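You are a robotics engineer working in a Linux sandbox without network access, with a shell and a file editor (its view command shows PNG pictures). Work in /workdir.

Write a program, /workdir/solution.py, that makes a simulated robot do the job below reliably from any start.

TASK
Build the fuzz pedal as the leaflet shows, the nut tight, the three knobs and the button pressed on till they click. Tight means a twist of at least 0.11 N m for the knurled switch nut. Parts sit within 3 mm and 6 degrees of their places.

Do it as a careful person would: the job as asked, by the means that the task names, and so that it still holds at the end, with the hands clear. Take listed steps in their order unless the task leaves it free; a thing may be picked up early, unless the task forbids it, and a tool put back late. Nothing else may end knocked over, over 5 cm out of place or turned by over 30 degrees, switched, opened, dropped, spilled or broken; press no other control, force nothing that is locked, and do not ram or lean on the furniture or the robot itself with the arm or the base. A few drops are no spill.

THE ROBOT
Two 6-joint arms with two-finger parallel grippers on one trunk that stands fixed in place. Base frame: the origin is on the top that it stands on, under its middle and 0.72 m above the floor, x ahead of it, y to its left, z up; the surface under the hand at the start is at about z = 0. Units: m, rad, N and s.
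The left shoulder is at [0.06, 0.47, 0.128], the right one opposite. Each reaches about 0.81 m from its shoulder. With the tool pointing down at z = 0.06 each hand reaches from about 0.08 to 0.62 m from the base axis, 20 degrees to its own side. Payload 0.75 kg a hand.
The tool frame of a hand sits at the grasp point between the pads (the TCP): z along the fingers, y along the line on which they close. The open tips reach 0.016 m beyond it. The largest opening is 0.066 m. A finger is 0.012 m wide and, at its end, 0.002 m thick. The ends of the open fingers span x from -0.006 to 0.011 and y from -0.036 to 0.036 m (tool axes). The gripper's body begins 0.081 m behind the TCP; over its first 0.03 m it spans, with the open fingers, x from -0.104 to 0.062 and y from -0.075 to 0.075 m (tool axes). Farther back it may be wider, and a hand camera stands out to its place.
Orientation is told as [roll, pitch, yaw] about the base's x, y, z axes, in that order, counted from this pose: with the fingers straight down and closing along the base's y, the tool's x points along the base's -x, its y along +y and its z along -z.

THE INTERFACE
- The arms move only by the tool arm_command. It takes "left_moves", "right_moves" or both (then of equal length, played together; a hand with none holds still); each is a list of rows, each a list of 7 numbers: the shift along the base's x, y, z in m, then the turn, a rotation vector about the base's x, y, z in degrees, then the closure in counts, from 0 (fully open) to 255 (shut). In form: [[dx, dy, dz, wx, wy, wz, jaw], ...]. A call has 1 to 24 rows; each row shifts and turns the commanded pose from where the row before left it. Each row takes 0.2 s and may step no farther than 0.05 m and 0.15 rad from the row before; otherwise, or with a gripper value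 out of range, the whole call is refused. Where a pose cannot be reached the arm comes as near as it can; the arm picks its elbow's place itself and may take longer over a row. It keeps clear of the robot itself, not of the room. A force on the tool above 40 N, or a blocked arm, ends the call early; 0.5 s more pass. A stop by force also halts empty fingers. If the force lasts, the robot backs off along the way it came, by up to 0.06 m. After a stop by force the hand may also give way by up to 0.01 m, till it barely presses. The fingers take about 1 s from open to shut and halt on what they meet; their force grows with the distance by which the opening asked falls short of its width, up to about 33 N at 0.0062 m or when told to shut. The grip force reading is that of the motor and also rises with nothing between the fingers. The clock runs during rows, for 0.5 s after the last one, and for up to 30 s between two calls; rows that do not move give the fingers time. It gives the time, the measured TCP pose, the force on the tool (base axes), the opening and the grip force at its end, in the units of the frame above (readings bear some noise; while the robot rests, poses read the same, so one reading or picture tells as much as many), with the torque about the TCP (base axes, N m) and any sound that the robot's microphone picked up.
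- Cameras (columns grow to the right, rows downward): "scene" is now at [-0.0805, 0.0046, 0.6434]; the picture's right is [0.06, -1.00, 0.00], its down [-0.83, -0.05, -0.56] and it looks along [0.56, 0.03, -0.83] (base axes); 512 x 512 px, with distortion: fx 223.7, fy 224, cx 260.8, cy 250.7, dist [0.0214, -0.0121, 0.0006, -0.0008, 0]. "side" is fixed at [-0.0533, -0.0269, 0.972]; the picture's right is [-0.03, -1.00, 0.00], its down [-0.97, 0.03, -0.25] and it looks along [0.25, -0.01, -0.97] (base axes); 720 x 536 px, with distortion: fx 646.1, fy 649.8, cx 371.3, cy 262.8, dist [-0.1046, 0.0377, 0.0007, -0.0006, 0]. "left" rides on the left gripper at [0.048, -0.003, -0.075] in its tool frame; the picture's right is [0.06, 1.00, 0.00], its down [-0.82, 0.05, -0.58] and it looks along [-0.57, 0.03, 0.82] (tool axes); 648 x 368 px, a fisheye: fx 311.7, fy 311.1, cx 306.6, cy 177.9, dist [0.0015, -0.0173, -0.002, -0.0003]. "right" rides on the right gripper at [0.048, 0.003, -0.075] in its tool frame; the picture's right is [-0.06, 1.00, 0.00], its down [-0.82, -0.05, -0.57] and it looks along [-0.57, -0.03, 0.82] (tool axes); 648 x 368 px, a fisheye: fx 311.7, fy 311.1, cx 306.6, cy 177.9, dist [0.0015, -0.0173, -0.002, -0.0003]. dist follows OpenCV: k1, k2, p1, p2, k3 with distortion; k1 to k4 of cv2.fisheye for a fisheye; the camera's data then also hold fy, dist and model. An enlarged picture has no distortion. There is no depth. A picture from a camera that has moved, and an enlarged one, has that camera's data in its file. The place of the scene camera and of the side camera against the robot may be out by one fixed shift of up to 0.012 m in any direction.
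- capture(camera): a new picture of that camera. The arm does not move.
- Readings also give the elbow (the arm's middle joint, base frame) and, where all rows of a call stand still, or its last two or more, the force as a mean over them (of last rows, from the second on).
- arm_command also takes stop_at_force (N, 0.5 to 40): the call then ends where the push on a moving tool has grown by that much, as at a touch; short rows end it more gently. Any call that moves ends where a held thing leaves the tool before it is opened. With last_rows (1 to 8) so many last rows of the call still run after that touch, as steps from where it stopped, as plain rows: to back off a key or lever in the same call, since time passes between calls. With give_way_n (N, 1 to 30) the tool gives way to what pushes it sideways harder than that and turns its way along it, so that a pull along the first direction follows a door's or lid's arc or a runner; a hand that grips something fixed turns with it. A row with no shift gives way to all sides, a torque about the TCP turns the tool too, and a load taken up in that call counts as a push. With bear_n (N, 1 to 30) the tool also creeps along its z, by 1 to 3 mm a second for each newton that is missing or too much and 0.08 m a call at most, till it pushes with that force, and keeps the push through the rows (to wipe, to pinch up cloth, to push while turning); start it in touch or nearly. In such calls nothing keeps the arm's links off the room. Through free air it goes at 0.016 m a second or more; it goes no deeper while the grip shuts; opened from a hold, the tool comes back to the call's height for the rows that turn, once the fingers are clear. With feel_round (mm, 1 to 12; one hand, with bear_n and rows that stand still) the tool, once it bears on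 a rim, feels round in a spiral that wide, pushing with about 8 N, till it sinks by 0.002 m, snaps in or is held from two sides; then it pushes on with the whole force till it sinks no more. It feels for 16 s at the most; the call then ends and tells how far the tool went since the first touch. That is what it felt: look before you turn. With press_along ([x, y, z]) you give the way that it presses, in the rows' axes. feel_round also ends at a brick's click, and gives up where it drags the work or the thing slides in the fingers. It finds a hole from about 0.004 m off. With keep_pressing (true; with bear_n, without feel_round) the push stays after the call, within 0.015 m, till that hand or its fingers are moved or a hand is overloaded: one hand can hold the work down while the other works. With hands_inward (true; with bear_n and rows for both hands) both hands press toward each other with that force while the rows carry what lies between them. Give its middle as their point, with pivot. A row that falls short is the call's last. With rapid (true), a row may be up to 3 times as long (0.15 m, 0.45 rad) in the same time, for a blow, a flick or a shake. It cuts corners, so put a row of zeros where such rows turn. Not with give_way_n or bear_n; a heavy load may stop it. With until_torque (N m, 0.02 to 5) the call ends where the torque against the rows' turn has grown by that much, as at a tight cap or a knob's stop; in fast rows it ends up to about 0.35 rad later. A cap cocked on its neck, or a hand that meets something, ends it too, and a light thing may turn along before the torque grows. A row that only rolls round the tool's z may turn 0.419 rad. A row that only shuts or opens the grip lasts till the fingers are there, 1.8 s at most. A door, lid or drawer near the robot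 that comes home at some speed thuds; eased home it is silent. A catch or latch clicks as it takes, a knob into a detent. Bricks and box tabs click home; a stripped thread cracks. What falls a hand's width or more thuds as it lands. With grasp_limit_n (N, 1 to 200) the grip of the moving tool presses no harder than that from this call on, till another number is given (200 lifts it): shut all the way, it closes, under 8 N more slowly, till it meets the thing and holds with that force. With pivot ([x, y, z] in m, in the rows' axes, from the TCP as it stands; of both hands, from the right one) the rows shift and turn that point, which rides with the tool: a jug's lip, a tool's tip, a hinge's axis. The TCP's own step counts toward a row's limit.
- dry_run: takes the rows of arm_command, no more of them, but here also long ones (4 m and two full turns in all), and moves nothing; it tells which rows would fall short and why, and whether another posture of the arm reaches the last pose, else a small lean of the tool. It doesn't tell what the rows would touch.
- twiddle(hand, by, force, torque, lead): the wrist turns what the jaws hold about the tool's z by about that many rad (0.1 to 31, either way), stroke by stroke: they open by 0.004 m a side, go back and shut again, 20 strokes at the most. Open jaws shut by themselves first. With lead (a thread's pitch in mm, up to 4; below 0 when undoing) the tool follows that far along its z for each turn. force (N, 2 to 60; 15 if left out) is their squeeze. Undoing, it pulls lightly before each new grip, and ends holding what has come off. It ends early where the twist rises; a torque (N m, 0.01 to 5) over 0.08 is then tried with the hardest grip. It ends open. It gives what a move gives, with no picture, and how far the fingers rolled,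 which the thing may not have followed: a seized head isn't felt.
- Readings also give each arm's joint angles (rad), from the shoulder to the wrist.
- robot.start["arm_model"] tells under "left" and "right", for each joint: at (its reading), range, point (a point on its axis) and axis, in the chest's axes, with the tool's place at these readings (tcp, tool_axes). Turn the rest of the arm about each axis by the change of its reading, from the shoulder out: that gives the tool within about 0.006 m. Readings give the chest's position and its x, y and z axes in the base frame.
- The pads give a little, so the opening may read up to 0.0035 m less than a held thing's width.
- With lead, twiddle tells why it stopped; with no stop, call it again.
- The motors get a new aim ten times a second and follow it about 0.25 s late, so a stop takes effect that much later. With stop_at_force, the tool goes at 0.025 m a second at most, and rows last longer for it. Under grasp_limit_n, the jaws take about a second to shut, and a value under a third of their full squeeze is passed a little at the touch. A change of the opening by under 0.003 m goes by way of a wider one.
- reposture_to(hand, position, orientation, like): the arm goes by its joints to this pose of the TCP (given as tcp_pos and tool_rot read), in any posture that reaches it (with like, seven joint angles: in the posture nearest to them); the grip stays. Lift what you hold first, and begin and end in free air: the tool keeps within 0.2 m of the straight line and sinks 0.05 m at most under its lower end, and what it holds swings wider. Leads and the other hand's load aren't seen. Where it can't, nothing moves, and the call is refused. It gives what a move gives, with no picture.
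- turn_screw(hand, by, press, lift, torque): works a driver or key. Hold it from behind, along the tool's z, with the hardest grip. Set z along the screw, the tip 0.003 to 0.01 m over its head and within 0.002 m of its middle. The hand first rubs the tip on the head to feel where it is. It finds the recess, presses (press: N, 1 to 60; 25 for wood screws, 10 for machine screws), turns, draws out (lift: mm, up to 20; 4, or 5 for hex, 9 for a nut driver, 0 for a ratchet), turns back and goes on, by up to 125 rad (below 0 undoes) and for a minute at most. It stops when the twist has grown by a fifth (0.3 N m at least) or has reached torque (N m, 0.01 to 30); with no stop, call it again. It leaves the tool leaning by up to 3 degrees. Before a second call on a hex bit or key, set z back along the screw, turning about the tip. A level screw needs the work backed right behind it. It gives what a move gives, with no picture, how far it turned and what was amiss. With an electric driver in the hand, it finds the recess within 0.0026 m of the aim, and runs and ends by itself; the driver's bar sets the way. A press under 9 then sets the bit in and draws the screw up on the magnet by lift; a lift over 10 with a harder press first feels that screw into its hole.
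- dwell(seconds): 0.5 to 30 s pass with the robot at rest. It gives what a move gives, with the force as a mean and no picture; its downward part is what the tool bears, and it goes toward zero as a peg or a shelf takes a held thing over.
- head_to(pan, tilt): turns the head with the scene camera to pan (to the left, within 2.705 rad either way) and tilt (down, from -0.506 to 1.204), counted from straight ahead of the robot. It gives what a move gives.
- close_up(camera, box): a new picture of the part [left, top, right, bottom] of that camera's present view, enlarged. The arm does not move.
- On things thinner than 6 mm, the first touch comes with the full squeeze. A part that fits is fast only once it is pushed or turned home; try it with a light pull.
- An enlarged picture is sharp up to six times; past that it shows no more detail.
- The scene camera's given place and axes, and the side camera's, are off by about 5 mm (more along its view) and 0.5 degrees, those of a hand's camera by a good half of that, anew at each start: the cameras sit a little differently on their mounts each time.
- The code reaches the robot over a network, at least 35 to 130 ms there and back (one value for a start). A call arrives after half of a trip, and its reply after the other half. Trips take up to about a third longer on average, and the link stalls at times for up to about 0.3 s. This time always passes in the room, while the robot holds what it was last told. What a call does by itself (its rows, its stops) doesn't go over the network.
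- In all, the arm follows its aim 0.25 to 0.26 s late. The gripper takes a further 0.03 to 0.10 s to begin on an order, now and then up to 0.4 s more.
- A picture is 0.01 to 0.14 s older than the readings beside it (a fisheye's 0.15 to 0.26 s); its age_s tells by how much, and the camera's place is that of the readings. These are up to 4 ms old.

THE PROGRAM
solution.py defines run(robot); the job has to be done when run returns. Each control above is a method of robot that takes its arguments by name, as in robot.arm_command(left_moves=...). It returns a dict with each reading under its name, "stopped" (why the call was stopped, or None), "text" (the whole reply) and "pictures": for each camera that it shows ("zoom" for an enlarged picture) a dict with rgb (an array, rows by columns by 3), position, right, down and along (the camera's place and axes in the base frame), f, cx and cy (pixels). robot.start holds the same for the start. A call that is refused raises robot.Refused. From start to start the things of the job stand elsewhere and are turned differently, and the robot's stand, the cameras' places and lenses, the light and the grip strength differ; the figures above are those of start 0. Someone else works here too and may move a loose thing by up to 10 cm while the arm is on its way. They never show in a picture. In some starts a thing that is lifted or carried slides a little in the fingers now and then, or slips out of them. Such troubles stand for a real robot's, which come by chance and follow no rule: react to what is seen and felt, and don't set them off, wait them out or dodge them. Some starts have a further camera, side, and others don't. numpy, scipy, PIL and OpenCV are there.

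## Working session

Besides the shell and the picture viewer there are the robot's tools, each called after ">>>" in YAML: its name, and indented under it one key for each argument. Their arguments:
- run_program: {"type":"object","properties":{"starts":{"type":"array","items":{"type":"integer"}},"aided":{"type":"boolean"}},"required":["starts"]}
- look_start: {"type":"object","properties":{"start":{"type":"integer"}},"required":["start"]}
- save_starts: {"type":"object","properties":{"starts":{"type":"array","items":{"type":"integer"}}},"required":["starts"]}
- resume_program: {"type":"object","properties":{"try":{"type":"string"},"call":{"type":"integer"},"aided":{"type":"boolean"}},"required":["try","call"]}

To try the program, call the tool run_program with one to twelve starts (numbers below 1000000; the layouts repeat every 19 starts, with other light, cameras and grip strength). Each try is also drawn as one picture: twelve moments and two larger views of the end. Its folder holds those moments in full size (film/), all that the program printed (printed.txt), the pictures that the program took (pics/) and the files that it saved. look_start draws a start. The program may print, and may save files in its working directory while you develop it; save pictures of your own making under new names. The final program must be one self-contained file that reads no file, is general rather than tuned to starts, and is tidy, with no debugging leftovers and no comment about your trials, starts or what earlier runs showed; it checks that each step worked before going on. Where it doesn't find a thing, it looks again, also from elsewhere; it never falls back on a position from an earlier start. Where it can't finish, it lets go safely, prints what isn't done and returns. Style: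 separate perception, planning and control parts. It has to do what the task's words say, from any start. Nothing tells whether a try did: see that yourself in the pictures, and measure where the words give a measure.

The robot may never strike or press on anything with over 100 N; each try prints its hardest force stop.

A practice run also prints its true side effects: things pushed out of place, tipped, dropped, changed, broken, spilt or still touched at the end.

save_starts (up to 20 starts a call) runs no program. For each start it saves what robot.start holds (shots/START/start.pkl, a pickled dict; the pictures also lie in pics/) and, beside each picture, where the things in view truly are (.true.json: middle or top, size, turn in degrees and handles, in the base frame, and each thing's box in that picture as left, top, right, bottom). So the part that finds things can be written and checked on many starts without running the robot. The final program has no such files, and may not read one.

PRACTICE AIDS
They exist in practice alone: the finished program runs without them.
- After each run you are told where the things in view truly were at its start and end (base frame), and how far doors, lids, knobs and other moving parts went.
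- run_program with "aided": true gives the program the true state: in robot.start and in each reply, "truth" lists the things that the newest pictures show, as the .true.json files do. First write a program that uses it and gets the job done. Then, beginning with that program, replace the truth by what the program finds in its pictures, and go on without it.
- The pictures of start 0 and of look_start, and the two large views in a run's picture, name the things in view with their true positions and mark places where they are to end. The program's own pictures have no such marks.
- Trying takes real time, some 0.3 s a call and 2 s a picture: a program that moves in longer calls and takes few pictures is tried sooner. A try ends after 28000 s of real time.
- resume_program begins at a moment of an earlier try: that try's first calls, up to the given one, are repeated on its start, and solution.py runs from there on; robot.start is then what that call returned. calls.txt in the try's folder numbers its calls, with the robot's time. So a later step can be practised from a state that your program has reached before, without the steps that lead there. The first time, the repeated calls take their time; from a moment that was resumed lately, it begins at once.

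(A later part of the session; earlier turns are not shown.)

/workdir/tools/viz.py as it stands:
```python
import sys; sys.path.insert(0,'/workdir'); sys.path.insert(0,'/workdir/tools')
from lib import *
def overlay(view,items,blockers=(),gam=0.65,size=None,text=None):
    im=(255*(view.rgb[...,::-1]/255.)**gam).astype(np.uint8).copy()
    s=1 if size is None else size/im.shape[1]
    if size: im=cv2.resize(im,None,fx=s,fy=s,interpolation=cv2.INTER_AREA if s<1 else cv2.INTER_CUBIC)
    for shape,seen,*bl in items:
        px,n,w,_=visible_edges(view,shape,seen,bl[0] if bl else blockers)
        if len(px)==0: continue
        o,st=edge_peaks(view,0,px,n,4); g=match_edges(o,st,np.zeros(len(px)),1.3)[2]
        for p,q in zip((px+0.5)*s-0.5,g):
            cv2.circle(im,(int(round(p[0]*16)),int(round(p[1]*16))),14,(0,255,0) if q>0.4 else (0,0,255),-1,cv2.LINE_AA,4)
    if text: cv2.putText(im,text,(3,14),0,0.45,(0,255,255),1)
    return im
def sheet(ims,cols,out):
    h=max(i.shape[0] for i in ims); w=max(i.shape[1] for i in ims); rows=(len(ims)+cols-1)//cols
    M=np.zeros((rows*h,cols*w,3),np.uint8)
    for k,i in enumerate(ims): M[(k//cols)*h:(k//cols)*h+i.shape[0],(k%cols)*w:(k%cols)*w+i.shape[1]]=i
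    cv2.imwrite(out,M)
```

```bash
cd /workdir && cat src/70_arm.py src/60_grasps.py
```

```text
# ======================================================================================
# Control: one arm
# ======================================================================================

class Trouble(Exception):
    """A step did not go as planned."""


class Friction:
    """Learns how far each joint rests off its aim: by a sag, and by a drag against its last turn."""

    USUAL = np.array([2.5, 11, 6, 2.8, 3.2, 2.5]) * 1e-3

    def __init__(self, sag):
        self.sag, self.drag = sag, self.USUAL.copy()
        self.doubt = np.array([np.diag([0.01, 0.25 * drag]) ** 2 for drag in self.USUAL])

    def unsettle(self):
        self.doubt[:, 0, 0] += (0.5 * self.USUAL) ** 2

    def learn(self, leads, turned, sense):
        """Take in a move: the aims' leads over the joints at its end, their turns, and the way each was last driven."""
        far = np.abs(turned).max()
        self.doubt += np.array([np.diag([1e-6 + (0.015 * far) ** 2, (0.02 * drag) ** 2]) for drag in self.USUAL])
        if far < 0.06:
            sense = np.sign(turned) * (np.abs(turned) > 1e-3)
        stuck = np.sign(leads - self.sag) * (np.abs(leads - self.sag) > self.drag)
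        for joint, side in enumerate(np.where(sense == 0, stuck, sense)):
            if side:
                reach = self.doubt[joint] @ (1, side)
                gain = reach / (reach @ (1, side) + 2.5e-3 ** 2)
                change = gain * (leads[joint] - self.sag[joint] - side * self.drag[joint])
                self.sag[joint] += change[0]
                self.drag[joint] = np.clip(self.drag[joint] + change[1], 0.5 * self.USUAL[joint], 2.5 * self.USUAL[joint])
                self.doubt[joint] -= np.outer(gain, reach)


class Arm:
    """Moves one hand to poses of the belief, allowing for the friction in its joints."""

    SMALLEST = np.array([0.5, 1.5, 1.2, 1.2, 1.5, 1.2]) * 1e-3      # lesser turns of a joint are left out
    TOUCH = 2.5                                                     # N
    GIVE = 0.5 * MM                                                 # of the arm, for each newton on the hand

    def __init__(self, robot, belief, hand):
        self.robot, self.belief, self.hand = robot, belief, hand
        self.chain = Chain(robot.start, hand)
        belief.add_arm(hand, self.chain, self.read_angles(robot.start))
        self.camera = HandCamera(robot, belief, hand)
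        self.aim = self.first_aim()
        self.friction = Friction(self.aim - self.angles)
        self.opening, self.held_width = FULL_OPENING, 0.0
        self.has_clicked = False            # whether a click was heard since the hand set to work on its part
        self.knocks = 0                     # how often it has run into something
        self.free_strains = [2.0] * 3       # what the shoulder's torque has read on ways down through free air
        self.note(robot.start)

    @property
    def angles(self):
        return self.belief.angles[self.hand]

    @property
    def tool(self):
        return self.belief.pose(self.hand)

    @property
    def load(self):
        return next((name for name in PARTS if self.belief.parent.get(name) == self.hand), None)

    def has_lost_hold(self):
        return self.load is not None and self.width < self.held_width - 5

    def first_aim(self):
        """What the joints are told at the start: the hand sags from a pose that points straight down."""
        tool, slopes = self.chain.jacobian(self.angles)
        told = pose(tool[:3, 3] + 9 * MM * EZ, DOWN if np.abs(tool[:3, :3] - DOWN).max() < 0.05 else tool[:3, :3])
        weights = np.array([1, 1, 1, 10, 10, 10])       # a stretched arm cannot have both, and the turn matters more
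        slopes, error = weights[:, None] * slopes, weights * offset(tool, told)
        return self.angles + np.linalg.solve(slopes.T @ slopes + 0.05 ** 2 * np.eye(6), slopes.T @ error)

    def square_push(self):
        """The way to drive the hand so that the soft joints push straight down rather than outward."""
        tool, points, axes = self.chain.links(self.angles)
        swings = np.cross(axes, tool[:3, 3] - points)[:3]
        return unit(-swings[:, 2] * (1, 2, 1) @ swings)       # the shoulder gives twice as much as the elbow

    def crept(self, force, way):
        """What the joints are told after the robot has let the hand creep this way till it bears with this force."""
        tool, slopes = self.chain.jacobian(self.aim)
        rising = tool[2, :3] @ slopes[:3]
        lead = rising @ (self.aim - self.angles - self.friction.sag)
        depth = lead + np.abs(rising) @ self.friction.drag + (force + 5) * self.GIVE
        return self.aim - depth / way[2] * np.linalg.solve(slopes, np.r_[way @ tool[:3, :3], 0, 0, 0])

    def read_angles(self, reply):
        rough = np.array(reply[self.hand + "_joint angles"])[self.chain.used]
        fine = self.chain.solve(read_pose(reply, self.hand), rough)
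        return fine if fine is not None and np.abs(fine - rough).max() < 0.02 else rough

    def note(self, reply):
        self.reply, self.width = reply, reply[self.hand + "_gripper_width"] / MM
        self.force, self.torque = np.array(reply[self.hand + "_force"]), np.array(reply[self.hand + "_torque"])
        self.has_clicked |= any(sound in reply.get("text", "").partition("heard:")[2] for sound in ("snap", "click"))
        self.belief.shapes[self.hand] = finger_shape(FULL_OPENING if self.width > 65.3 else round(self.width, 1))
        self.belief.arm_moved(self.hand, self.read_angles(reply))

    def strain(self):
        """The torque with which the shoulder bears down, friction included, and its lever."""
        tool, points, axes = self.chain.links(self.angles)
        swing = np.cross(axes[1], tool[:3, 3] - points[1])
        return np.sign(swing[2]) * (swing @ self.force + axes[1] @ self.torque), max(abs(swing[2]), 0.1)

    @property
    def push(self):
        """The force with which the hand presses down on something."""
        torque, lever = self.strain()
        return (torque - np.percentile(self.free_strains, 85)) / lever

    def send(self, aims, still=0, sense=np.zeros(6), **options):
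        """One call through these aims for the joints; returns why it was stopped, if it was."""
        jaw = float(np.clip(255 * (1 - self.opening / FULL_OPENING), 0, 255))
        frames, before = [self.chain.forward(angles) for angles in (self.aim, *aims)], self.angles
        rows = [[*(b[:3, 3] - a[:3, 3]).tolist(), *(rotvec(b[:3, :3] @ a[:3, :3].T) / DEG).tolist(), jaw]
                for a, b in zip(frames, frames[1:])] + [[0.0] * 6 + [jaw]] * still
        self.note(self.robot.arm_command(**{self.hand + "_moves": rows}, **options))
        self.aim = aims[-1] if len(aims) else self.aim
        stopped = self.reply["stopped"] or ("out of reach" if "out of reach" in self.reply["text"] else None)
        if stopped or "bear_n" in options:
            self.aim = self.angles.copy() if stopped else self.crept(options["bear_n"], options.get("press_along", -EZ))
            self.friction.unsettle()
        elif len(aims):
            if sense[1] > 0 and frames[0][2, 3] - frames[-1][2, 3] > 0.012 and (self.angles - before)[1] > 0.01:
                self.free_strains.append(self.strain()[0])
            if self.push < self.TOUCH or np.abs(self.angles - before).max() > 0.1:
                self.friction.learn(self.aim - self.angles, self.angles - before, sense)
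        return stopped

    def follow(self, postures, speed=0.18):
        """Go through the postures, starting and stopping gently."""
        path = np.array([self.angles, *postures])
        frames = [self.chain.forward(angles) for angles in path]
        steps = np.array([offset(a, b) for a, b in zip(frames, frames[1:])])
        rows = np.maximum(np.linalg.norm(steps[:, :3], axis=1) / (0.2 * speed), np.linalg.norm(steps[:, 3:], axis=1) / 0.125)
        along = np.r_[0, np.cumsum(rows + 1e-9)]
        calls, before, sense = int(np.ceil(along[-1] / 19)), self.angles, np.zeros(6)
        for call in range(calls):
            count = int(np.ceil(along[-1] / calls)) + 2 * (along[-1] > 0.5)
            pace = np.minimum(1, np.minimum(np.arange(1, count + 1), np.arange(count, 0, -1)) / 3 + 0.2)
            aims = []
            for mark in (call + np.cumsum(pace) / pace.sum()) * along[-1] / calls:
                angles = np.array([np.interp(mark, along, joint) for joint in path.T])
                turning = np.abs(angles - before) > self.SMALLEST
                sense, before = np.where(turning, np.sign(angles - before), sense), np.where(turning, angles, before)
                aims.append(angles + self.friction.sag + sense * self.friction.drag)
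            stopped = self.send(aims, 2 * (call == calls - 1), sense)
            if stopped:
                self.knocks += "force" in stopped
                raise Trouble(f"the {self.hand} hand was {stopped}")
            if self.has_lost_hold():
                raise Trouble(f"the {PARTS[self.load].label} is slipping")

    def balls(self):
        balls = hand_balls(round(self.width))
        if self.load is None:
            return balls
        return np.vstack([balls, load_balls(self.belief.shapes[self.load], self.belief.pose(self.load, self.hand))])

    def way_to(self, *targets):
        """Postures that lead through free air to a tool pose (of several, the first that has room round it), or None."""
        chain, room, balls = self.belief.true_chain(self.hand), Room(self.belief), self.balls()
        ends = [end for end in map(chain.posture, targets) if end is not None]
        for end in sorted(ends, key=lambda end: -min(room.arm_gap(chain, end, balls), 0.012)):
            postures = route(room, chain, self.angles, end, balls)
            if postures is not None:
                return postures
        return None

    def travel(self, *targets):
        postures = self.way_to(*targets)
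        if postures is None:
            raise Trouble(f"the {self.hand} hand has no free way")
        self.follow(postures)

    def check_near(self, target, distance):
        """Short moves are not checked for clearance, so none may be long."""
        miss = self.miss(target)
        if np.linalg.norm(miss[:3]) > distance or np.linalg.norm(miss[3:]) > 40 * DEG:
            raise Trouble(f"the {self.hand} hand is far from where it should be")

    def glide(self, target, speed=0.06):
        """Go straight to a tool pose nearby."""
        self.check_near(target, 0.15)
        chain = self.belief.true_chain(self.hand)
        end = chain.solve(target, self.angles)
        postures = None if end is None else chain.line(self.angles, end)
        if postures is None:
            raise Trouble(f"the {self.hand} hand cannot reach")
        self.follow(postures, speed)

    def withdraw(self, shift):
        """Go straight back from the work by this shift, or by as much of it as leaves the hand's body clear."""
        chain, room = self.belief.true_chain(self.hand), Room(self.belief)
        least = min(room.arm_gap(chain, self.angles, HAND_BALLS), 3 * MM) - 1 * MM
        for share in (1, 0.75, 0.5, 0.25):
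            end = chain.solve(shifted(self.tool, share * shift), self.angles)
            if end is not None and room.arm_gap(chain, end, HAND_BALLS) > least:
                self.glide(shifted(self.tool, share * shift), 0.08)
                return

    def edge_away(self):
        """Take the hand back or to its own side, whichever way leads best away from what is near it."""
        room, side = Room(self.belief), 1 if self.hand == "left" else -1
        if room.gap(self.tool, HAND_BALLS) < 0.03:
            ways = [0.08 * rot(side * turn * DEG * EZ) @ EX for turn in range(180, 89, -15)]
            gaps = [sum(room.gap(shifted(self.tool, share * way), HAND_BALLS, 0.1) for share in (0.2, 0.5, 1))
                    for way in ways]
            self.glide(shifted(self.tool, ways[np.argmax(gaps)]))

    def ease(self):
        """Stop pressing, without moving."""
        self.send([self.angles + self.friction.sag], still=1)

    def bear(self, force, **options):
        """Press straight down with this force."""
        self.send([], still=10, bear_n=force, press_along=[0, 0, -1], **options)

    def miss(self, target):
        """The shift of the pads and the turn, both in base axes, that would bring the tool to the target."""
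        tool = self.tool
        return np.r_[apply(target, PADS) - apply(tool, PADS), rotvec(target[:3, :3] @ tool[:3, :3].T)]

    def settle(self, target, across=0.8 * MM, height=2.0 * MM, angle=1.2 * DEG, tries=8):
        """Correct the tool's pose till it is this near the target; returns whether it already was.

        The demand eases with each try. The shoulder has by far the most friction, so it is not
        turned back where the other joints can do the work.
        """
        self.check_near(target, 0.06)
        allowed = np.array([across, across, height, angle, angle, angle])
        for attempt in range(tries):
            error = self.miss(target) / allowed
            if max(np.hypot(*error[:2]), abs(error[2]), np.linalg.norm(error[3:])) < 1 + 0.06 * attempt:
                return attempt == 0
            tool, points, axes = self.belief.true_chain(self.hand).links(self.angles)
            slopes = np.c_[np.cross(axes, apply(tool, PADS) - points), axes].T / allowed[:, None]
            step = np.linalg.lstsq(slopes, error, rcond=None)[0]
            others = np.linalg.lstsq(slopes * (1, 0, 1, 1, 1, 1), error, rcond=None)[0]
            if step[1] < 0 and np.linalg.norm(slopes @ others - error) < 0.8:
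                step = others
            self.follow([self.angles + step], 0.06)
        return False

    def roll(self, angle, step=0.4, **options):
        """Turn the last joint alone; a positive angle is clockwise for one who looks along the fingers."""
        sense = np.sign(self.chain.jacobian(self.angles)[1][5, 5])
        count = int(np.ceil(abs(angle) / step))
        turns = sense * angle * np.arange(1, count + 1) / count
        return self.send([self.aim + (0, 0, 0, 0, 0, turn) for turn in turns], **options)

    def wind_back(self):
        """Turn the last joint anticlockwise till it is near its stop."""
        sense = np.sign(self.chain.jacobian(self.angles)[1][5, 5])
        if abs(sense * self.angles[5] + 2.75) > 0.1:
            self.roll(-2.75 - sense * self.angles[5])

    def set_jaws(self, opening, **options):
        self.opening = opening
        self.send([], still=1, **options)


# ======================================================================================
# Planning: grasps and places
# ======================================================================================

LEANS = (0, *(side * lean for lean in (10, 20, 30, 45, 57, 66, 75, 90, 105, 120, 135, 150) for side in (1, -1)), 180)
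TUMBLED = 60 * DEG      # a part that is tilted by more lies on its side or its head


@dataclass
class Goal:
    frame: np.ndarray       # a pose in which to set a part down
    cost: float = 0.0
    is_seat: bool = False


@dataclass
class Grasp:
    hand: str
    tool: np.ndarray        # the tool's pose in the part's frame
    width: float            # of the part between the pads (mm)
    opening: float          # of the fingers on the way in (mm)
    cost: float


def backed(tool, distance):
    return tool @ pose((0, 0, -distance))


def gripping_pose(grip, turn, lean):
    return pose(np.array(grip.centre) * MM, rot(turn * DEG * EZ) @ DOWN @ rot(lean * DEG * EY)) @ pose(-PADS)


def fits_round(name, in_part, opening):
    """Whether the open hand, at this pose in a part's frame, is clear of the part."""
    balls = hand_balls(opening)
    return np.all(PARTS[name].shape.distance(apply(in_part, balls[:, :3])) > balls[:, 3])


def lean_cost(tool):
    return (np.arccos(np.clip(-tool[2, 2], -1, 1)) / (20 * DEG)) ** 2


def stance_cost(room, chain, tool, opening, lift):
    """How awkward it is to stand at this tool pose and to leave it by `lift`; inf where it cannot be."""
    raised = chain.posture(shifted(tool, lift))
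    angles = None if raised is None else chain.posture(tool, raised)
    if angles is None:
        return np.inf
    gap = min(room.arm_gap(chain, posture, hand_balls(opening)) for posture in (angles, (angles + raised) / 2, raised))
    if gap < -1.5 * MM:
        return np.inf
    return (lean_cost(tool) + (max(1.5 - angles[2], 0) / 0.25) ** 2 + (max(6 * MM - gap, 0) / (2.5 * MM)) ** 2
            + 12 * (gap < 1 * MM) + 0.05 * angles[5] ** 2 + 10 * max(abs(angles[5]) - 2.5, 0))


def choose_stance(belief, tools, opening, handicaps, without=()):
    """The cost, hand and tool pose of the handiest stance among these; `handicaps` gives a cost for each hand."""
    room = Room(belief, without)
    options = [(handicap + stance_cost(room, belief.true_chain(hand), tool, opening, 0.03 * EZ), hand, tool)
               for hand, handicap in handicaps.items() for tool in tools]
    return min(options, key=lambda entry: entry[0])


def lookouts(point):
    """Tool poses from which the hand's camera has a point in the middle of its picture."""
    return [backed(pose(point, rot(turn * DEG * EZ) @ DOWN @ rot(lean * DEG * EY)), 0.085)
            for turn in range(0, 360, 45) for lean in (0, 25, -25)]


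def choose_goal(room, chain, in_part, width, goals, known, limit=np.inf):
    """The cost of the handiest goal for a part that is held so, and that goal; `known` keeps the stances tried."""
    best = (limit, None)
    for goal in goals:
        tool = goal.frame @ in_part
        if goal.cost + lean_cost(tool) < best[0] and lean_cost(tool) < (3 if goal.is_seat else 8):
            key = (id(chain), width, *np.round(tool[:3].ravel(), 4) + 0.0)
            if key not in known:
                known[key] = stance_cost(room, chain, tool, min(width + 5, FULL_OPENING), 0.06 * EZ)
            best = min(best, (goal.cost + known[key], goal), key=lambda entry: entry[0])
    return best


def choose_grasp(belief, name, goals, handicaps, failed):
    """The handiest grasp that both takes the part from where it lies and sets it at one of the goals, or None.

    `handicaps` gives a cost for each hand; `failed` lists the grasps of this part that went wrong.
    """
    lying, room, known = belief.pose(name), Room(belief, [name]), {}
    chains = {hand: belief.true_chain(hand) for hand in handicaps}
    best = Grasp(None, None, 0, 0, 50 if tilt_of(lying) < TUMBLED else 80)
    for lean, hand, grip in itertools.product(LEANS, handicaps, PARTS[name].grips):
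        for turn in grip.turns:
            in_part = gripping_pose(grip, turn, lean)
            tool = lying @ in_part
            if lean_cost(tool) > 8:
                continue
            least = min(goal.cost + lean_cost(goal.frame @ in_part) for goal in goals)
            failures = sum(other.hand == hand and np.abs(other.tool - in_part).max() < 0.4 for other in failed)
            extra = handicaps[hand] + grip.cost + 3 * failures
            for spare, cost in ((14, extra), (8, extra + 1), (5, extra + 4)):
                opening = min(grip.width + spare, FULL_OPENING)
                if cost + lean_cost(tool) + least < best.cost and fits_round(name, in_part, opening):
                    cost += stance_cost(room, chains[hand], tool, opening, -0.05 * tool[:3, 2])
                    setting, goal = choose_goal(room, chains[hand], in_part, grip.width, goals, known, best.cost - cost)
                    if goal is not None:
                        best = Grasp(hand, in_part, grip.width, opening, cost + setting)
    return best if best.hand else None


def place_cost(belief, room, name, frame):
    """How poor a place this is for a part (far from a shoulder, near the post, hemmed in), and its clearance."""
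    worked_at = (SWITCH, SHAFTS["red"], SHAFTS["cream"]) if name == "base" else [(0, 0)]
    spots = apply(frame, np.array([(x, y, 0) for x, y in worked_at]) * MM)
    near, far = sorted(np.hypot(*(spots - chain.points[0])[:, :2].T).max() for chain in belief.chains.values())
    if name == "base":      # what only the far hand reaches can be passed across by way of the mat
        far = min(far, 0.585)
    from_post = np.hypot(*spots[:, :2].T) - (0.18, 0.15, 0.15)[:len(spots)]
    headroom = room.gap(pose(), np.array([(*spot[:2], 0.2, radius) for spot, radius in zip(spots, (0.11, 0.08, 0.08))]))
    gap = room.gap(frame, load_balls(PARTS[name].shape, pose()))
    shortfalls = ((near - 0.52) / 0.02, (far - 0.52) / 0.02, -from_post.min() / 0.012,
                  (0.01 - headroom) / 0.01, (0.028 - gap) / 0.009)
    return (np.maximum(shortfalls, 0) ** 2).sum(), gap


def free_places(belief, name, count):
    """The best places on the open mat where the hands can get at a part, as goals."""
    room, goals = Room(belief, [name, *belief.riders(name)]), []
    turns = range(0, 360, 30) if name == "base" else (0, 45, 90, 135) if name in LARGE else (0,)
    for x, y in itertools.product(np.arange(0.125, 0.37, 0.015), np.arange(-0.18, 0.181, 0.015)):
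        if room.gap(pose((x, y, 0)), np.zeros((1, 4))) > 0.015:
            for frame in spun(pose((x, y, 0)), turns):
                cost, gap = place_cost(belief, room, name, frame)
                goals.append(Goal(frame, cost + 5 * np.hypot(x - 0.2, y) + 100 * (gap < 7 * MM)))
    return sorted(goals, key=lambda goal: goal.cost)[:count]


def regrip_goals(belief, name):
    """Poses on the mat in which to set a part down for a new grip: upright or, if it has tumbled, on the way there.

    A part on its head is first laid on its side. One on its side is righted most easily by an arm that its top points to.
    """
    lying, places = belief.pose(name), free_places(belief, name, 2)
    if tilt_of(lying) < TUMBLED:
        turns = range(0, 360, 180 if name in LARGE else 45)
        return [Goal(frame, 7 + place.cost) for place in places for frame in spun(place.frame, turns)]
    stages = [(pose(), range(0, 360, 45), 7), (laid(name, lying[2, :3]), (0,), 50)]
    if name in LARGE:       # let go with one edge on the mat, it settles flat
        stages += [(laid(name, unit(0.36 * unit(lying[2, :3] * (1, 1, 0)) + EZ)), range(0, 360, 45), 9)]
    if tilt_of(lying) > 118 * DEG:
        sides = [side for side in resting_poses(name)[1:] if tilt_of(side) < 105 * DEG]
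        stages += [(side, (0, 40, -40), 12) for side in (sides if name in LARGE else spun(sides[0], range(0, 360, 45)))]
    room, balls, goals = Room(belief, [name]), load_balls(PARTS[name].shape, pose()), []
    for place, chain, (stage, turns, cost) in itertools.product(places, belief.chains.values(), stages):
        x, y, _ = chain.points[0] - place.frame[:3, 3]
        for turned in spun(pose(place.frame[:3, 3], rot(np.arctan2(y, x) * EZ)), turns):
            frame = turned @ stage
            if np.linalg.norm(offset(lying, frame)[3:]) > 25 * DEG:
                goals.append(Goal(frame, cost + place.cost + 100 * (room.gap(frame, balls) < 4 * MM)))
    return goals
```

```bash
cd /workdir && sed -n 1,246p src/30_fit.py
```

```text
# ======================================================================================
# Perception: fitting a model's edges to a picture
# ======================================================================================

class View:
    """An enlarged (pinhole) picture with its brightness and colour gradients at several scales."""

    CHANNELS = np.array([[0.33, 0.45, 0.22], [0.9, -0.9, 0.0], [0.35, 0.35, -0.7]], np.float32)

    def __init__(self, picture):
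        self.rgb = picture["rgb"]
        self.f, self.centre = float(picture["f"]), np.array([picture["cx"], picture["cy"]], float)
        self.size = np.array(self.rgb.shape[1::-1])
        self.frame = camera_frame(picture)
        self._levels = {}

    def project(self, points):
        return self.centre + self.f * points[:, :2] / np.maximum(points[:, 2:], 1e-4)

    def ray(self, pixels):
        pixels = np.atleast_2d(pixels)
        return np.c_[(pixels - self.centre) / self.f, np.ones(len(pixels))]

    def level(self, level):
        """Gradients along x and y and the local brightness of the picture halved `level` times."""
        if level not in self._levels:
            image = cv2.transform(self.rgb.astype(np.float32), self.CHANNELS)
            for _ in range(level):
                image = cv2.pyrDown(image)
            image = cv2.GaussianBlur(image, (0, 0), 0.7)
            slopes = [cv2.Sobel(image, cv2.CV_32F, dx, 1 - dx, scale=0.125) for dx in (1, 0)]
            self._levels[level] = (*slopes, cv2.GaussianBlur(image[..., 0], (0, 0), 2.0) + 12)
        return self._levels[level]

    def oriented(self, level):
        """Edge strength for each of eight directions of the edge's normal, slightly widened."""
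        if ("oriented", level) not in self._levels:
            gx, gy, light = self.level(level)
            xx, yy, xy = (gx * gx).sum(2), (gy * gy).sum(2), (gx * gy).sum(2)
            maps = []
            for angle in np.arange(8) * np.pi / 8:
                cos, sin = np.float32(np.cos(angle)), np.float32(np.sin(angle))
                across = cos * cos * xx + 2 * cos * sin * xy + sin * sin * yy
                power = np.maximum(across - 3 * (xx + yy - across), 0) / light ** 2
                strength = power / (power + np.float32(0.045 ** 2))
                maps.append(cv2.GaussianBlur(strength, (0, 0), 0.8) - 0.6 * cv2.blur(strength, (9, 9)))
            self._levels["oriented", level] = maps
        return self._levels["oriented", level]


def camera_frame(picture):
    left, _, right = np.linalg.svd(np.array([picture["right"], picture["down"], picture["along"]], float).T)
    return pose(picture["position"], left @ right)


def visible_edges(view, shape, seen, blockers):
    """Pixels, normals, weights and pose derivatives of the edges in sight.

    `seen` is the part's pose in the camera frame; `blockers` lists (shape, pose in the camera
    frame, margin) of whatever may stand in front of it.
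    """
    eye = inverse(seen)[:3, 3]
    points, tangents, weights = shape.edges(eye)
    in_camera = apply(seen, points)
    pixels = view.project(in_camera)
    keep = (weights > 0) & (in_camera[:, 2] > 0.02) & np.all((pixels > 4) & (pixels < view.size - 5), 1)
    keep[keep] = ~shape.hides(points[keep], eye, -0.12 * MM)
    for other, frame, margin in blockers:
        back = inverse(frame)
        keep[keep] = ~other.hides(apply(back, in_camera[keep]), back[:3, 3], margin)
    points, in_camera, pixels = points[keep], in_camera[keep], pixels[keep]
    along = (view.project(in_camera + 1e-4 * tangents[keep] @ seen[:3, :3].T) - pixels) * in_camera[:, 2:] / view.f / 1e-4
    normals = unit(np.c_[-along[:, 1], along[:, 0]])
    depth = in_camera[:, 2:]
    by_shift = view.f / depth * np.c_[normals, -(normals * in_camera[:, :2]).sum(1) / depth[:, 0]] @ seen[:3, :3]
    weights = weights[keep] * np.clip(np.linalg.norm(along, axis=1), 0, 1)
    return pixels, normals, weights, np.c_[by_shift, np.cross(points, by_shift)]


def edge_peaks(view, level, pixels, normals, reach):
    """Offsets (in full-size pixels) and strengths of the edges found along each normal."""
    scale = 2 ** level
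    steps = np.arange(-reach - 1, reach + 2, dtype=np.float32)
    tangents = np.c_[normals[:, 1], -normals[:, 0]]
    grid = (pixels[:, None, None] / scale + steps[None, :, None, None] * normals[:, None, None]
            + np.array([-2.0, 0, 2.0])[None, None, :, None] * tangents[:, None, None])
    grid = grid.reshape(len(pixels), -1, 2).astype(np.float32)
    gx, gy, light = (cv2.remap(image, grid, None, cv2.INTER_LINEAR, borderMode=cv2.BORDER_REPLICATE)
                     .reshape(len(pixels), len(steps), 3, -1).mean(2) for image in view.level(level))
    nx, ny = normals[:, 0, None, None], normals[:, 1, None, None]
    across, along = ((gx * nx + gy * ny) ** 2).sum(2), ((gx * ny - gy * nx) ** 2).sum(2)
    size = np.sqrt(across)
    before, here, after = size[:, :-2], size[:, 1:-1], size[:, 2:]
    around = np.minimum(np.roll(size, 3, 1), np.roll(size, -3, 1))[:, 1:-1]
    power = np.maximum((here - 0.7 * np.minimum(around, here)) ** 2 - 4 * along[:, 1:-1], 0)
    strength = ((here >= before) & (here > after)) * np.sqrt(power) / light[:, 1:-1, 0]
    offsets = steps[1:-1] + np.clip(0.5 * (before - after) / np.minimum(before - 2 * here + after, -1e-6), -0.5, 0.5)
    return offsets * scale, strength


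@dataclass
class Fit:
    seen: np.ndarray            # the part's pose in the camera frame
    information: np.ndarray     # what the picture alone says about a step of that pose
    score: float                # share of the expected edges that were found
    support: float              # weight of the edges found

    @property
    def merit(self):
        """The edges found less most of those missed; unlike the score, it does not favour a part's plainer side."""
        return self.support * (1.8 - 0.8 / max(self.score, 1e-6))


def match_edges(offsets, strength, predicted, width):
    """Where each sample's edge most likely lies, how sure that is, and how well it is met."""
    near = np.exp(-0.5 * ((offsets - predicted[:, None]) / width) ** 2)
    power = strength ** 2
    votes = near * power / (power + 0.08 ** 2)
    total = votes.sum(1) + 1e-9
    return (votes * offsets).sum(1) / total, total / (total + 0.1), (near * power / (power + 0.03 ** 2)).max(1)


def refine(view, shape, seen, prior, covariance, blockers=(), levels=(2, 1, 0, 0)):
    """Pull the pose onto the picture's edges, from coarse to fine, held near the prior pose."""
    stiffness = np.linalg.inv(covariance)
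    fit = Fit(seen, np.zeros((6, 6)), 0.0, 0.0)
    for level in levels:
        pixels, normals, weights, slopes = visible_edges(view, shape, fit.seen, blockers)
        if len(pixels) < 12:
            return Fit(fit.seen, np.zeros((6, 6)), 0.0, 0.0)
        offsets, strength = edge_peaks(view, level, pixels, normals, 7)
        error, step = offset(prior, fit.seen), np.zeros(6)
        noise = np.hypot(0.5 * 2 ** level, 0.06 * MM * view.f / np.linalg.norm(fit.seen[:3, 3]))
        worth = weights * min(1.0, 40 / weights.sum()) / noise ** 2
        for width in np.array([2.6, 2.6, 1.9, 1.9, 1.4, 1.4, 1.1, 1.1]) * 2 ** level:
            target, sure, _ = match_edges(offsets, strength, slopes @ step, width)
            information = slopes.T @ (slopes * (sure * worth)[:, None])
            step = np.linalg.solve(information + stiffness, slopes.T @ (sure * worth * target) - stiffness @ error)
        found = match_edges(offsets, strength, slopes @ step, 1.3 * 2 ** level)[2] @ weights
        fit = Fit(nudged(fit.seen, step), information, found / weights.sum(), found)
    return fit


def slide(view, shape, seen, radius, level, blockers=()):
    """The best shift of the model across the picture within `radius` pixels: (score, shifted pose)."""
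    pixels, normals, weights, _ = visible_edges(view, shape, seen, blockers)
    if len(pixels) < 12:
        return -1.0, seen
    every = max(1, len(pixels) // 140)
    pixels, normals, weights = pixels[::every], normals[::every], weights[::every]
    scale = 2 ** level
    reach = int(np.ceil(radius / scale))
    maps = view.oriented(level)
    height, width = maps[0].shape
    bins = np.round(np.arctan2(normals[:, 1], normals[:, 0]) / (np.pi / 8)).astype(int) % 8
    total = np.zeros((2 * reach + 1, 2 * reach + 1), np.float32)
    for (u, v), direction, weight in zip(np.round(pixels / scale).astype(int) - reach, bins, weights.astype(np.float32)):
        u0, v0, u1, v1 = max(u, 0), max(v, 0), min(u + 2 * reach + 1, width), min(v + 2 * reach + 1, height)
        total[v0 - v:v1 - v, u0 - u:u1 - u] += weight * maps[direction][v0:v1, u0:u1]
    row, column = np.unravel_index(np.argmax(total), total.shape)
    middle = pixels.mean(0)
    old, new = unit(view.ray([middle, middle + scale * np.array([column - reach, row - reach])]))
    return total[row, column] / (weights.sum() + 3), pose(rotation=rot(np.cross(old, new))) @ seen


def guesses(view, shape, prior, covariance, blockers, level):
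    """Poses round the prior that differ in the model's size and turn, spaced to suit the level."""
    _, normals, weights, slopes = visible_edges(view, shape, prior, blockers)
    if len(weights) < 12:
        return [prior]
    root = np.linalg.cholesky(covariance)
    scale = np.sqrt(weights / weights.sum())[:, None]
    moves = scale * slopes @ root
    moves -= scale * normals @ np.linalg.lstsq(scale * normals, moves, rcond=None)[0]
    _, sizes, ways = np.linalg.svd(moves, full_matrices=False)
    spacing = 1.5 * 2 ** level
    while np.prod(2 * (counts := np.floor(2.5 * sizes / spacing + 0.3).astype(int)) + 1) > 80:
        spacing *= 1.15
    steps = [np.array(index) * spacing / np.maximum(sizes, 1e-6)
             for index in itertools.product(*(range(-n, n + 1) for n in counts))]
    return [nudged(prior, root @ ways.T @ step) for step in steps if step @ step < 12]


def level_for(shape, per_metre):
    """How often a picture may be halved for a search while the part stays recognisable."""
    return int(np.clip(np.log2(np.ptp(shape.corners(), axis=0).max() * per_metre / 45), 0, 2))


def locate(view, shape, prior, covariance, blockers=(), keep=3):
    """Search the picture round the prior pose and return the fit that explains it best."""
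    middle = apply(prior, shape.middle())
    per_metre = view.f / max(np.linalg.norm(middle), 0.03)
    across = prior[:3, :3] @ carried_over(pose(shape.middle()))[:3]
    across -= np.outer(unit(middle), unit(middle) @ across)
    radius = 3 * np.sqrt(np.linalg.eigvalsh(across @ covariance @ across.T)[-1]) * per_metre + 8
    level = level_for(shape, per_metre)
    slid = [slide(view, shape, guess, radius, level, blockers)
            for guess in guesses(view, shape, prior, covariance, blockers, level)]
    slid.sort(key=lambda entry: -entry[0])
    starts = [(seen, (level, *range(level, 0, -1), 0, 0)) for _, seen in slid[:max(keep, len(slid) // 10)]]
    starts += [(seen, (0, 0, 0)) for seen in (prior, slid[0][1])]       # close edges run together in a halved picture

    def likelihood(fit):
        error = offset(prior, fit.seen)
        return fit.support / (fit.support / max(fit.score, 1e-6) + 8) - 0.002 * error @ np.linalg.solve(covariance, error)

    return max((refine(view, shape, seen, prior, covariance, blockers, levels) for seen, levels in starts), key=likelihood)


def best_of(view, shape, candidates, reach, covariance, blockers=(), keep=6):
    """The best fit among many candidate poses, each of which may lie `reach` off across the picture."""
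    per_metre = view.f / np.linalg.norm(candidates[0][:3, 3])
    slid = [slide(view, shape, seen, reach * per_metre, level_for(shape, per_metre), blockers) for seen in candidates]
    slid.sort(key=lambda entry: -entry[0])
    fits = [locate(view, shape, seen, covariance, blockers, keep=2) for _, seen in slid[:keep]]
    return max(fits, key=lambda fit: fit.score)


def best_resting(view, name, floor, reach, blockers=()):
    """The best fit of a part near the origin of a floor (a pose in the camera frame), on any side and at any turn."""
    fits = []
    for lying in resting_poses(name):
        turns = (0,) if name in SMALL and abs(lying[2, 2]) > 0.9 else range(0, 360, 12)
        candidates = [turned @ lying for turned in spun(floor, turns)]
        fits.append(best_of(view, plain_shape(name), candidates, reach, spread(4 * MM, 7 * DEG), blockers, 2 if fits else 5))
    return max(fits, key=lambda fit: fit.merit)


def colours_at(view, seen, points):
    """The picture's colours at points of a part's frame, given as an array of rows by columns by 3."""
    pixels = view.project(apply(seen, points.reshape(-1, 3))).reshape(*points.shape[:2], 2).astype(np.float32)
    return cv2.remap(view.rgb.astype(np.float32), pixels, None, cv2.INTER_LINEAR, borderMode=cv2.BORDER_REPLICATE)


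def pointer_turn(view, seen):
    """By how much a knob's pointer is turned from the y of the fitted pose, and how clearly it shows."""
    turns = np.arange(180) * 2 * DEG
    across = np.c_[np.cos(turns), np.sin(turns), 0 * turns]
    spokes = np.linspace(2, 6, 9)[:, None, None] * np.cross(EZ, across) + 16.1 * EZ
    left, middle, right = (np.log(colours_at(view, seen, (spokes + side * across) * MM) + 10) for side in (-1.5, 0, 1.5))
    stripe = np.linalg.norm(2 * middle - left - right, axis=2) - np.linalg.norm(left - right, axis=2)   # blind to shading
    stripe = np.convolve(np.tile(np.median(stripe, 0).clip(0) / 2, 3), np.ones(7) / 7, "same")[180:360]
    near = np.abs(wrap(turns - turns[np.argmax(stripe)])) < 25 * DEG
    return np.angle((stripe[near] ** 2 * np.exp(1j * turns[near])).sum()), stripe.max() - stripe[~near].max()
```

```bash
cd /workdir && cat tools/harness.py tools/sab.sh tools/sum.sh; ls runs | tail -30
```

```text
"""Dev-only: logging, overlays, checkpoints."""
import sys, os, pickle, time, traceback; sys.path.insert(0,'/workdir'); sys.path.insert(0,'/workdir/tools')
import lib
from lib import *
from viz import overlay
np.set_printoptions(linewidth=200,suppress=True,precision=2)
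TRUE={'base':'pedal base','battery':'block battery','board':'circuit board','shell':'pedal shell','washer':'nylon washer','nut':'knurled switch nut','button':'footswitch button','red':'red pedal knob','cream':'cream pedal knob','blue':'blue pedal knob'}
LOG=open('log.txt','w'); os.makedirs('ov',exist_ok=True)
def log(*a): print(f'[{P.n}]',*a,file=LOG,flush=True)
class Proxy:
    n=0; truth={}; t=0
    def bind(s,robot): s.r=robot; s.start=robot.start; s.Refused=robot.Refused; s.note(robot.start); return s
    def note(s,r):
        s.t=r.get('t',s.t)
        for t in r.get('truth') or []:
            if isinstance(t,dict):
                o=s.truth.get(t['name']); s.truth[t['name']]=t
                if o and t['name'] not in TRUE.values() and (np.abs(np.subtract(o['centre'],t['centre'])).max()>.0015 or abs((o['yaw']-t['yaw']+180)%360-180)>1.5): log('!! moved',t['name'],o['centre'],o['yaw'],'->',t['centre'],t['yaw'])
    def __getattr__(s,k):
        if k.startswith('__') or k in('r','start','Refused'): raise AttributeError(k)
        def call(**kw):
            r=getattr(s.r,k)(**kw); s.n+=1; s.note(r)
            if k not in('close_up','capture'):
                h=kw.get('hand') or ('left' if 'left_moves' in kw else 'right'); rows=kw.get(h+'_moves')
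                o={a:b for a,b in kw.items() if not a.endswith('moves')}
                extra=[l for l in r['text'].split('\n') if l.strip() and not l.startswith(('t:','left_','right_','chest','head pan','left joints','right joints'))]
                log(f"t={r['t']:.0f}",k if k!='arm_command' else '',h[0],len(rows or ()),(np.sum(rows,0)[:3]*1000).round(1) if rows else '',o or '','p',(np.array(r[h+'_tcp_pos'])*1000).round(1),'F',r[h+'_force'],'Tz',r[h+'_torque'][2],'w',round(r[h+'_gripper_width']*1000,1),r[h+'_finger_force'],r['stopped'] or '',' | '.join(extra)[:400])
            return r
        return call
    def __reduce__(s): return (getP,())
P=Proxy()
def getP(): return P
def mmdeg(e): return np.r_[e[:3]/MM,e[3:]/DEG].round(1)
_fit=HandCamera.fit; _look=HandCamera.look; ITEMS=[]
def fit(self,view,name,*a,**k):
    t=time.time(); prior=self.belief.pose(name,self.name); sd=np.sqrt(np.diag(self.belief.doubt(name,self.name))); bl=self.blockers(name); f=_fit(self,view,name,*a,**k)
    log('   fit',name,f'{f.score:.2f} {f.support:.0f} chi {self.surprise(name,f):.0f} f{view.f:.0f}','innov',mmdeg(offset(prior,f.seen)),'sd',mmdeg(sd),f'{time.time()-t:.1f}s')
    if ITEMS and ITEMS[0][0] is not view: ITEMS.clear()
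    ITEMS.append((view,self.belief.shapes[name],f.seen,bl,f'{name} {f.score:.2f}'))
    cv2.imwrite(f'ov/{P.n:03d}.jpg',overlay(view,[i[1:4] for i in ITEMS],text=f'{P.n} '+' '.join(i[4] for i in ITEMS)))
    return f
HandCamera.fit=fit
_cg=lib.choose_grasp
def cg(belief,name,*a,**k):
    t=time.time(); g=_cg(belief,name,*a,**k)
    log("   grasp",name,None if g is None else (g.hand,f"cost {g.cost:.1f} open {g.opening:.0f} z in part",g.tool[:3,2].round(2),"cam side",(belief.pose(name)@g.tool)[:2,0].round(1)),f"{time.time()-t:.1f}s"); return g
lib.choose_grasp=cg
MOVES=[]; _send=Arm.send
def send(self,aims,still=0,sense=np.zeros(6),**o):
    rec=dict(h=self.hand,q0=self.angles.copy(),a0=self.aim.copy(),aims=np.array(aims),still=still,o=o,load=self.load,sag=self.friction.sag.copy(),drag=self.friction.drag.copy(),n=P.n)
    try:
        n=self.load
        if n in DROP and len(aims)>3 and not o and self.opening==0:
            DROP[n]-=1
            if DROP[n]<0: del DROP[n]; return drop(self,aims)
        return _send(self,aims,still,sense,**o)
    finally:
        rec.update(q1=self.angles.copy(),F=self.force,T=self.torque,push=self.push,stop=self.reply['stopped']); pickle.dump(rec,MOVEF); MOVEF.flush()
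        if self.push>2: log(f'   push {self.push:.1f}')
DROP={}; RNG=np.random.default_rng()
def drop(arm,aims):
    k=int(RNG.integers(len(aims)//2,len(aims))); n=arm.load; fr=[arm.chain.forward(a) for a in (arm.aim,*aims)]
    op=255*(1-min(arm.width+6,66)/66)
    rows=[[*(b[:3,3]-a[:3,3]).tolist(),*(rotvec(b[:3,:3]@a[:3,:3].T)/DEG).tolist(),255.0 if i<k-2 else float(op)] for i,(a,b) in enumerate(zip(fr,fr[1:]))]+[[0.0]*6+[float(op)]]*3+[[0.0]*6+[255.0]]
    arm.note(P.arm_command(**{arm.hand+'_moves':rows})); arm.aim=aims[-1]
    P.capture(camera='scene'); t=P.truth[TRUE[n]]; log('!! DROP',n,'from z',round(fr[k][2,3]*1000),t['centre'],'tilt',t['tilt']); _print(f'[{P.n}] DROP',n,t['centre'],t['tilt'])
    return 'dropped'
MOVEF=open('moves.pkl','wb'); Arm.send=send
def checkpoint(job,tag,extra=None):
    st=P.start; P.start=None
    pickle.dump((job,extra,P.n),open(f'cp_{tag}.pkl','wb')); P.start=st; log('== checkpoint',tag); print('cp',tag,P.n)
def restore(run,tag):
    job,extra,P.n=pickle.load(open(f'/workdir/runs/{run}/cp_{tag}.pkl','rb')); return job,extra
def true_pose(name):
    t=P.truth[TRUE[name]]; T=pose(t['centre'],rot(EZ*t['yaw']*DEG)); return T@pose([-.001*(name=='battery'),0,-t['size'][2]/2]),t['tilt']
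def fake_survey(job,names=None):
    P.head_to(pan=0.0,tilt=1.1); P.capture(camera='scene'); B=job.belief; rng=np.random.default_rng(0)
    for n in names or PARTS:
        if TRUE[n] not in P.truth: print('no truth',n); continue
        T,tilt=true_pose(n); B.shapes[n]=PARTS[n].shape; B.place(n,None,T,spread(3*MM,np.array([1+tilt,1+tilt,3])*DEG))
    if names: return
    ex=spread(.1*MM,.01*DEG)
    for n,k,sh in(('knob tray','knob board',tray_shape(170,130)),('case tray','case board',tray_shape(200,180))):
        t=P.truth[k]; B.shapes[n]=sh; B.place(n,None,pose([*t['centre'][:2],0],rot(EZ*t['yaw']*DEG)),ex)
    B.shapes['mic']=pillar((33,215,350),(28,350,470)); B.place('mic',None,pose([*P.truth['boom microphone']['centre'][:2],0]),ex)
    B.shapes['leaflets']=leaflet_shape(); B.place('leaflets',None,pose([P.truth['pedal leaflet']['centre'][0]-.1,0,0]),ex)
def rel(job,n):
    B=job.belief; return mmdeg(offset(B.pose('base')@seat_of(n),B.pose(n)))
def true_rel(n):
    return mmdeg(offset(true_pose('base')[0]@seat_of(n),true_pose(n)[0])),true_pose(n)[1],P.truth[TRUE[n]]['foot_top_z']
def calib(job):
    B=job.belief
    for h in HANDS: log('   calib',h,'bias',(B.local[h+' bias']*1000).round(),'flange',mmdeg(offset(pose(),B.local[h])),'sd',mmdeg(np.sqrt(np.diag(B.covariance[B.block[h],B.block[h]]))),'cam',(B.local[h+' camera'][:3,3]*1000).round(1))
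# ---- tracing of the job
def trace(cls,*names):
    for n in names:
        def mk(n,f):
            def g(self,*a,**k):
                log('>>',n,*[x for x in a if isinstance(x,str)]); r=f(self,*a,**k)
                if isinstance(r,(bool,np.bool_,float)): log('<<',n,r if isinstance(r,(bool,np.bool_)) else round(r*1000,2))
                return r
            return g
        setattr(cls,n,mk(n,getattr(cls,n)))
trace(Job,'pick','deliver','set_down','insert','press_home','screw_nut','take_nut','tighten','recover','search','prepare_base','take_stock','get_bearings','clear_view')
trace(HandCamera,'recognise','find_among')
def wrapm(cls,n):
    def deco(h):
        f=getattr(cls,n); setattr(cls,n,lambda self,*a,**k:h(f,self,*a,**k))
    return deco
def tr(n):
    try: e,t,z=true_rel(n); return f'true {e} tilt {t}'
    except KeyError: return ''
@wrapm(Job,'lower')
def _(f,s,frame,lowest):
    n=s.arm.load; log('   lower from',mmdeg(offset(frame,s.belief.pose(n)))); r=f(s,frame,lowest); log('   lower to' if r else '   lower to HELD',round(lowest*1000,1),mmdeg(offset(frame,s.belief.pose(n)))); return r
@wrapm(Job,'line_up')
def _(f,s,n,seat,h,tol):
    r=f(s,n,seat,h,tol); log('   lined up',n,r,mmdeg(offset(seat(),s.belief.pose(n))),tr(n)); return r
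@wrapm(Job,'tighten')
def _(f,s):
    r=f(s); log('== seat fast',r<1.6,round(r,1),'way',round(np.median(s.nut_ways)*1000,2),'bear',s.bearing,tr('nut')); return r
@wrapm(HandCamera,'colour_of')
def _(f,s,v,n,seen):
    r=f(s,v,n,seen); log('   colour',n,r); return r
@wrapm(Arm,'roll')
def _(f,s,*a,**k):
    r=f(s,*a,**k)
    try: log('   roll',round(a[0],2),'Tz',s.torque[2],'nut',(P.truth[TRUE['nut']]['yaw']-P.truth[TRUE['base']]['yaw'])%360,'base',P.truth[TRUE['base']]['yaw'],P.truth[TRUE['base']]['centre'])
    except KeyError: pass
    return r
@wrapm(HandCamera,'turn_of')
def _(f,s,n):
    r=f(s,n); log('   turn of',n,round(r/DEG,1)); return r
@wrapm(Job,'check_seat')
def _(f,s,n):
    try: f(s,n)
    finally: log('== seat',n,'clicked',s.arm.has_clicked,mmdeg(offset(s.seat(n),s.belief.pose(n))),tr(n),n in s.done)
@wrapm(Job,'advance')
def _(f,s,n):
    if STOP[0] and STOP[0](s,n): raise Abort
    st=P.start; P.start=None; pickle.dump((s,None,P.n),open(f'cp_{P.n}.pkl','wb')); P.start=st; log('== step',n,f't={P.t:.0f}')
    try: f(s,n)
    except Exception as e: log('!! trouble',repr(e)); raise
@wrapm(HandCamera,'any_way_round')
def _(f,s,view,n):
    t=time.time(); r=f(s,view,n); log('   any way',n,f'{r.score:.2f} tilt {tilt_of(s.belief.pose(s.name)@r.seen)/DEG:.0f} {time.time()-t:.1f}s')
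    cv2.imwrite(f'ov/{P.n:03d}w.jpg',overlay(view,[(s.belief.shapes[n],r.seen,s.blockers(n))],text=f'{P.n} any {n} {r.score:.2f}')); return r
@wrapm(HandCamera,'shows_bore')
def _(f,s,v,seen):
    r=f(s,v,seen); log('   bore',r); return r
_pt=lib.pointer_turn
def pt(*a): r=_pt(*a); log('   pointer',np.round(r,2).tolist()); return r
lib.pointer_turn=pt
@wrapm(Survey,'update')
def _(f,s,table,*a):
    pickle.dump(([(v.rgb,v.f,v.centre,v.frame) for v in table.views],table.camera),open(f'map_{P.n}.pkl','wb'))
    t=time.time(); f(s,table,*a); B=s.belief
    im=np.clip(np.exp(table.colour[...,2:]+np.dstack([table.colour[...,1],0*table.colour[...,0],table.colour[...,0]]))*100,0,255).astype(np.uint8)*table.known[...,None]
    im=np.ascontiguousarray(im[::-1,::-1]); out=[]
    for n in PARTS:
        if n in B.shapes:
            m=apply(B.pose(n),B.shapes[n].middle()); c=table.cells(m[None])[0]; cv2.putText(im,n,(int(1039-c[1]),int(639-c[0])),0,.45,(0,255,255),1)
            if TRUE[n] in P.truth: out.append(f"{n} {((m-P.truth[TRUE[n]]['centre'])*1000).round().astype(int)}")
        else: out.append(n+' MISSING')
    cv2.imwrite(f'ov/{P.n:03d}map.jpg',im); log('   survey',*out,f'{time.time()-t:.1f}s')
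@wrapm(Survey,'find_microphone')
def _(f,s,d,margin,**k):
    sc=[]; sl=lib.slide
    def slide2(*a): r=sl(*a); sc.append(r[0]); return r
    lib.slide=slide2; t=time.time()
    try: f(s,d,margin,**k)
    finally: lib.slide=sl
    B=s.belief; log('   mic',f'{max(sc):.2f} median {np.median(sc):.2f}',(B.pose('microphone')[:2,3]*1000).round() if 'microphone' in B.shapes else None,'true',P.truth.get('boom microphone',{}).get('centre'),f'{time.time()-t:.1f}s')
@wrapm(HandCamera,'fit_level')
def _(f,s,view,n):
    r=f(s,view,n); log('   level',n,f'{r.score:.2f} {r.support:.0f} merit {r.merit:.0f} tilt {tilt_of(s.belief.pose(s.name)@r.seen)/DEG:.0f}'); return r
STOP=[None]; LIMIT=[1100]
_print=print
SAID=[]
class Abort(BaseException): pass
def lprint(*a):
    a=[str(x).replace('; the commanded pose is now the measured one','').replace('; trying again','') for x in a]
    log('PRINT',*a)
    if 'was dropped' in a[0] or (LIMIT[0]>1100 and 'has left' in a[0]): return
    _print(f'[{P.n}]',*a); SAID.append(a[0][:40])
    if SAID.count(SAID[-1])>=5 or len(SAID)>26 or P.n>LIMIT[0]: raise Abort
lib.print=lprint
def patch(job):
    for n,s in job.belief.shapes.items(): s.__dict__.setdefault('rounding',np.zeros(0))
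    if 'battery' in job.belief.shapes: job.belief.shapes['battery']=PARTS['battery'].shape
    job.__dict__.setdefault('has_bearings',True); job.__dict__.setdefault('flaws',[]); job.belief.__dict__.setdefault('berth',0)
    for a in job.arms.values(): a.__dict__.setdefault('has_clicked',False); a.__dict__.setdefault('knocks',0)
    if 'shell' in job.done: job.belief.shapes['board']=BARE_SHAFTS
def dev_run(robot,resume=None):
    P.bind(robot); t=time.time()
    try:
        if resume:
            job,_=restore(*resume); patch(job); job.build(); job.let_go(); print(job.remaining())
        else: lib.run(P)
    except Abort: print('dev abort')
    except Exception: print(traceback.format_exc()[-900:]); log(traceback.format_exc())
    print(f'calls {P.n} t {P.t:.0f} real {time.time()-t:.0f}')
# ---- sabotage: lay a part down on a side, then forget it
SAB={}; SABGOALS={}
@wrapm(Job,'goals')
def _(f,s,n):
    if not SAB.get(n): return f(s,n)
    if SAB[n][0]==0: return regrip_goals(s.belief,n)
    if n not in SABGOALS:
        B=s.belief; room=Room(B,[n]); balls=load_balls(PARTS[n].shape,pose()); G=[]
        while len(G)<150:
            T=pose((RNG.uniform(.16,.36),RNG.uniform(-.15,.25),0),rot(RNG.uniform(0,6.3)*EZ))@resting_poses(n)[SAB[n][0]]
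            if n in SMALL: T=T@pose(rotation=rot(RNG.integers(24)*15*DEG*EZ))
            if room.gap(T,balls)>.01: G.append(Goal(T,RNG.uniform(0,6)))
        SABGOALS[n]=G
    return SABGOALS[n]
@wrapm(Job,'set_down')
def _(f,s,n,frame,*a,**k):
    log('   set down',n,'tilt',round(tilt_of(frame)/DEG),'up',frame[2,:3].round(2),'at',(frame[:3,3]*1000).round())
    try: f(s,n,frame,*a,**k)
    finally:
        t=P.truth.get(TRUE[n],{}); msg=f"set {n} goal {tilt_of(frame)/DEG:.0f} believed {tilt_of(s.belief.pose(n))/DEG:.0f} true {t.get('tilt')}"; log('== '+msg); _print(f'[{P.n}]',msg)
        if SAB.get(n):
            SAB[n].pop(0); SABGOALS.pop(n,None)
            if not SAB[n]: raise s.forget(n,'was TUMBLED')

@wrapm(Job,'plan_grasp')
def _(f,s,n,c):
    g=f(s,n,c)
    if g is None and SAB.get(n): _print('no sabotage',n,SAB.pop(n)); SABGOALS.pop(n,None); g=f(s,n,c)
    return g
#!/bin/bash
cd /workdir; ./build.sh || exit 1
cat > solution.py <<F
import sys; sys.path.insert(0,'/workdir/tools')
from harness import *
def run(robot):
    LIMIT[0]=1000
    pick=lambda l:list(l[RNG.integers(len(l))])
    $1
    print(SAB)
    STOP[0]=lambda job,n:n=='${2:-washer}'
    dev_run(robot)
F
#!/bin/bash
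# sum.sh run
for d in /workdir/runs/$1*; do echo "== $(basename $d)"; grep -aE "== seat fast|!! moved" $d/log.txt | sed 's/== seat fast//; s/ true.*\(\[.*\]\) tilt.*/ \1/; s/  */ /g' | cut -c1-130; grep -a "== step" $d/log.txt | awk '{printf "%s%s ", $1,substr($4,1,3)}'; echo; done
045_start75
045_start87
046_start57
047_start58
048_start100
048_start101
048_start102
048_start103
048_start104
048_start105
048_start106
048_start107
048_start108
048_start109
049_start57
049_start58
049_start59
049_start61
049_start62
049_start64
049_start66
049_start68
050_start57
050_start59
050_start61
050_start62
050_start64
050_start66
050_start68
050_start71
```

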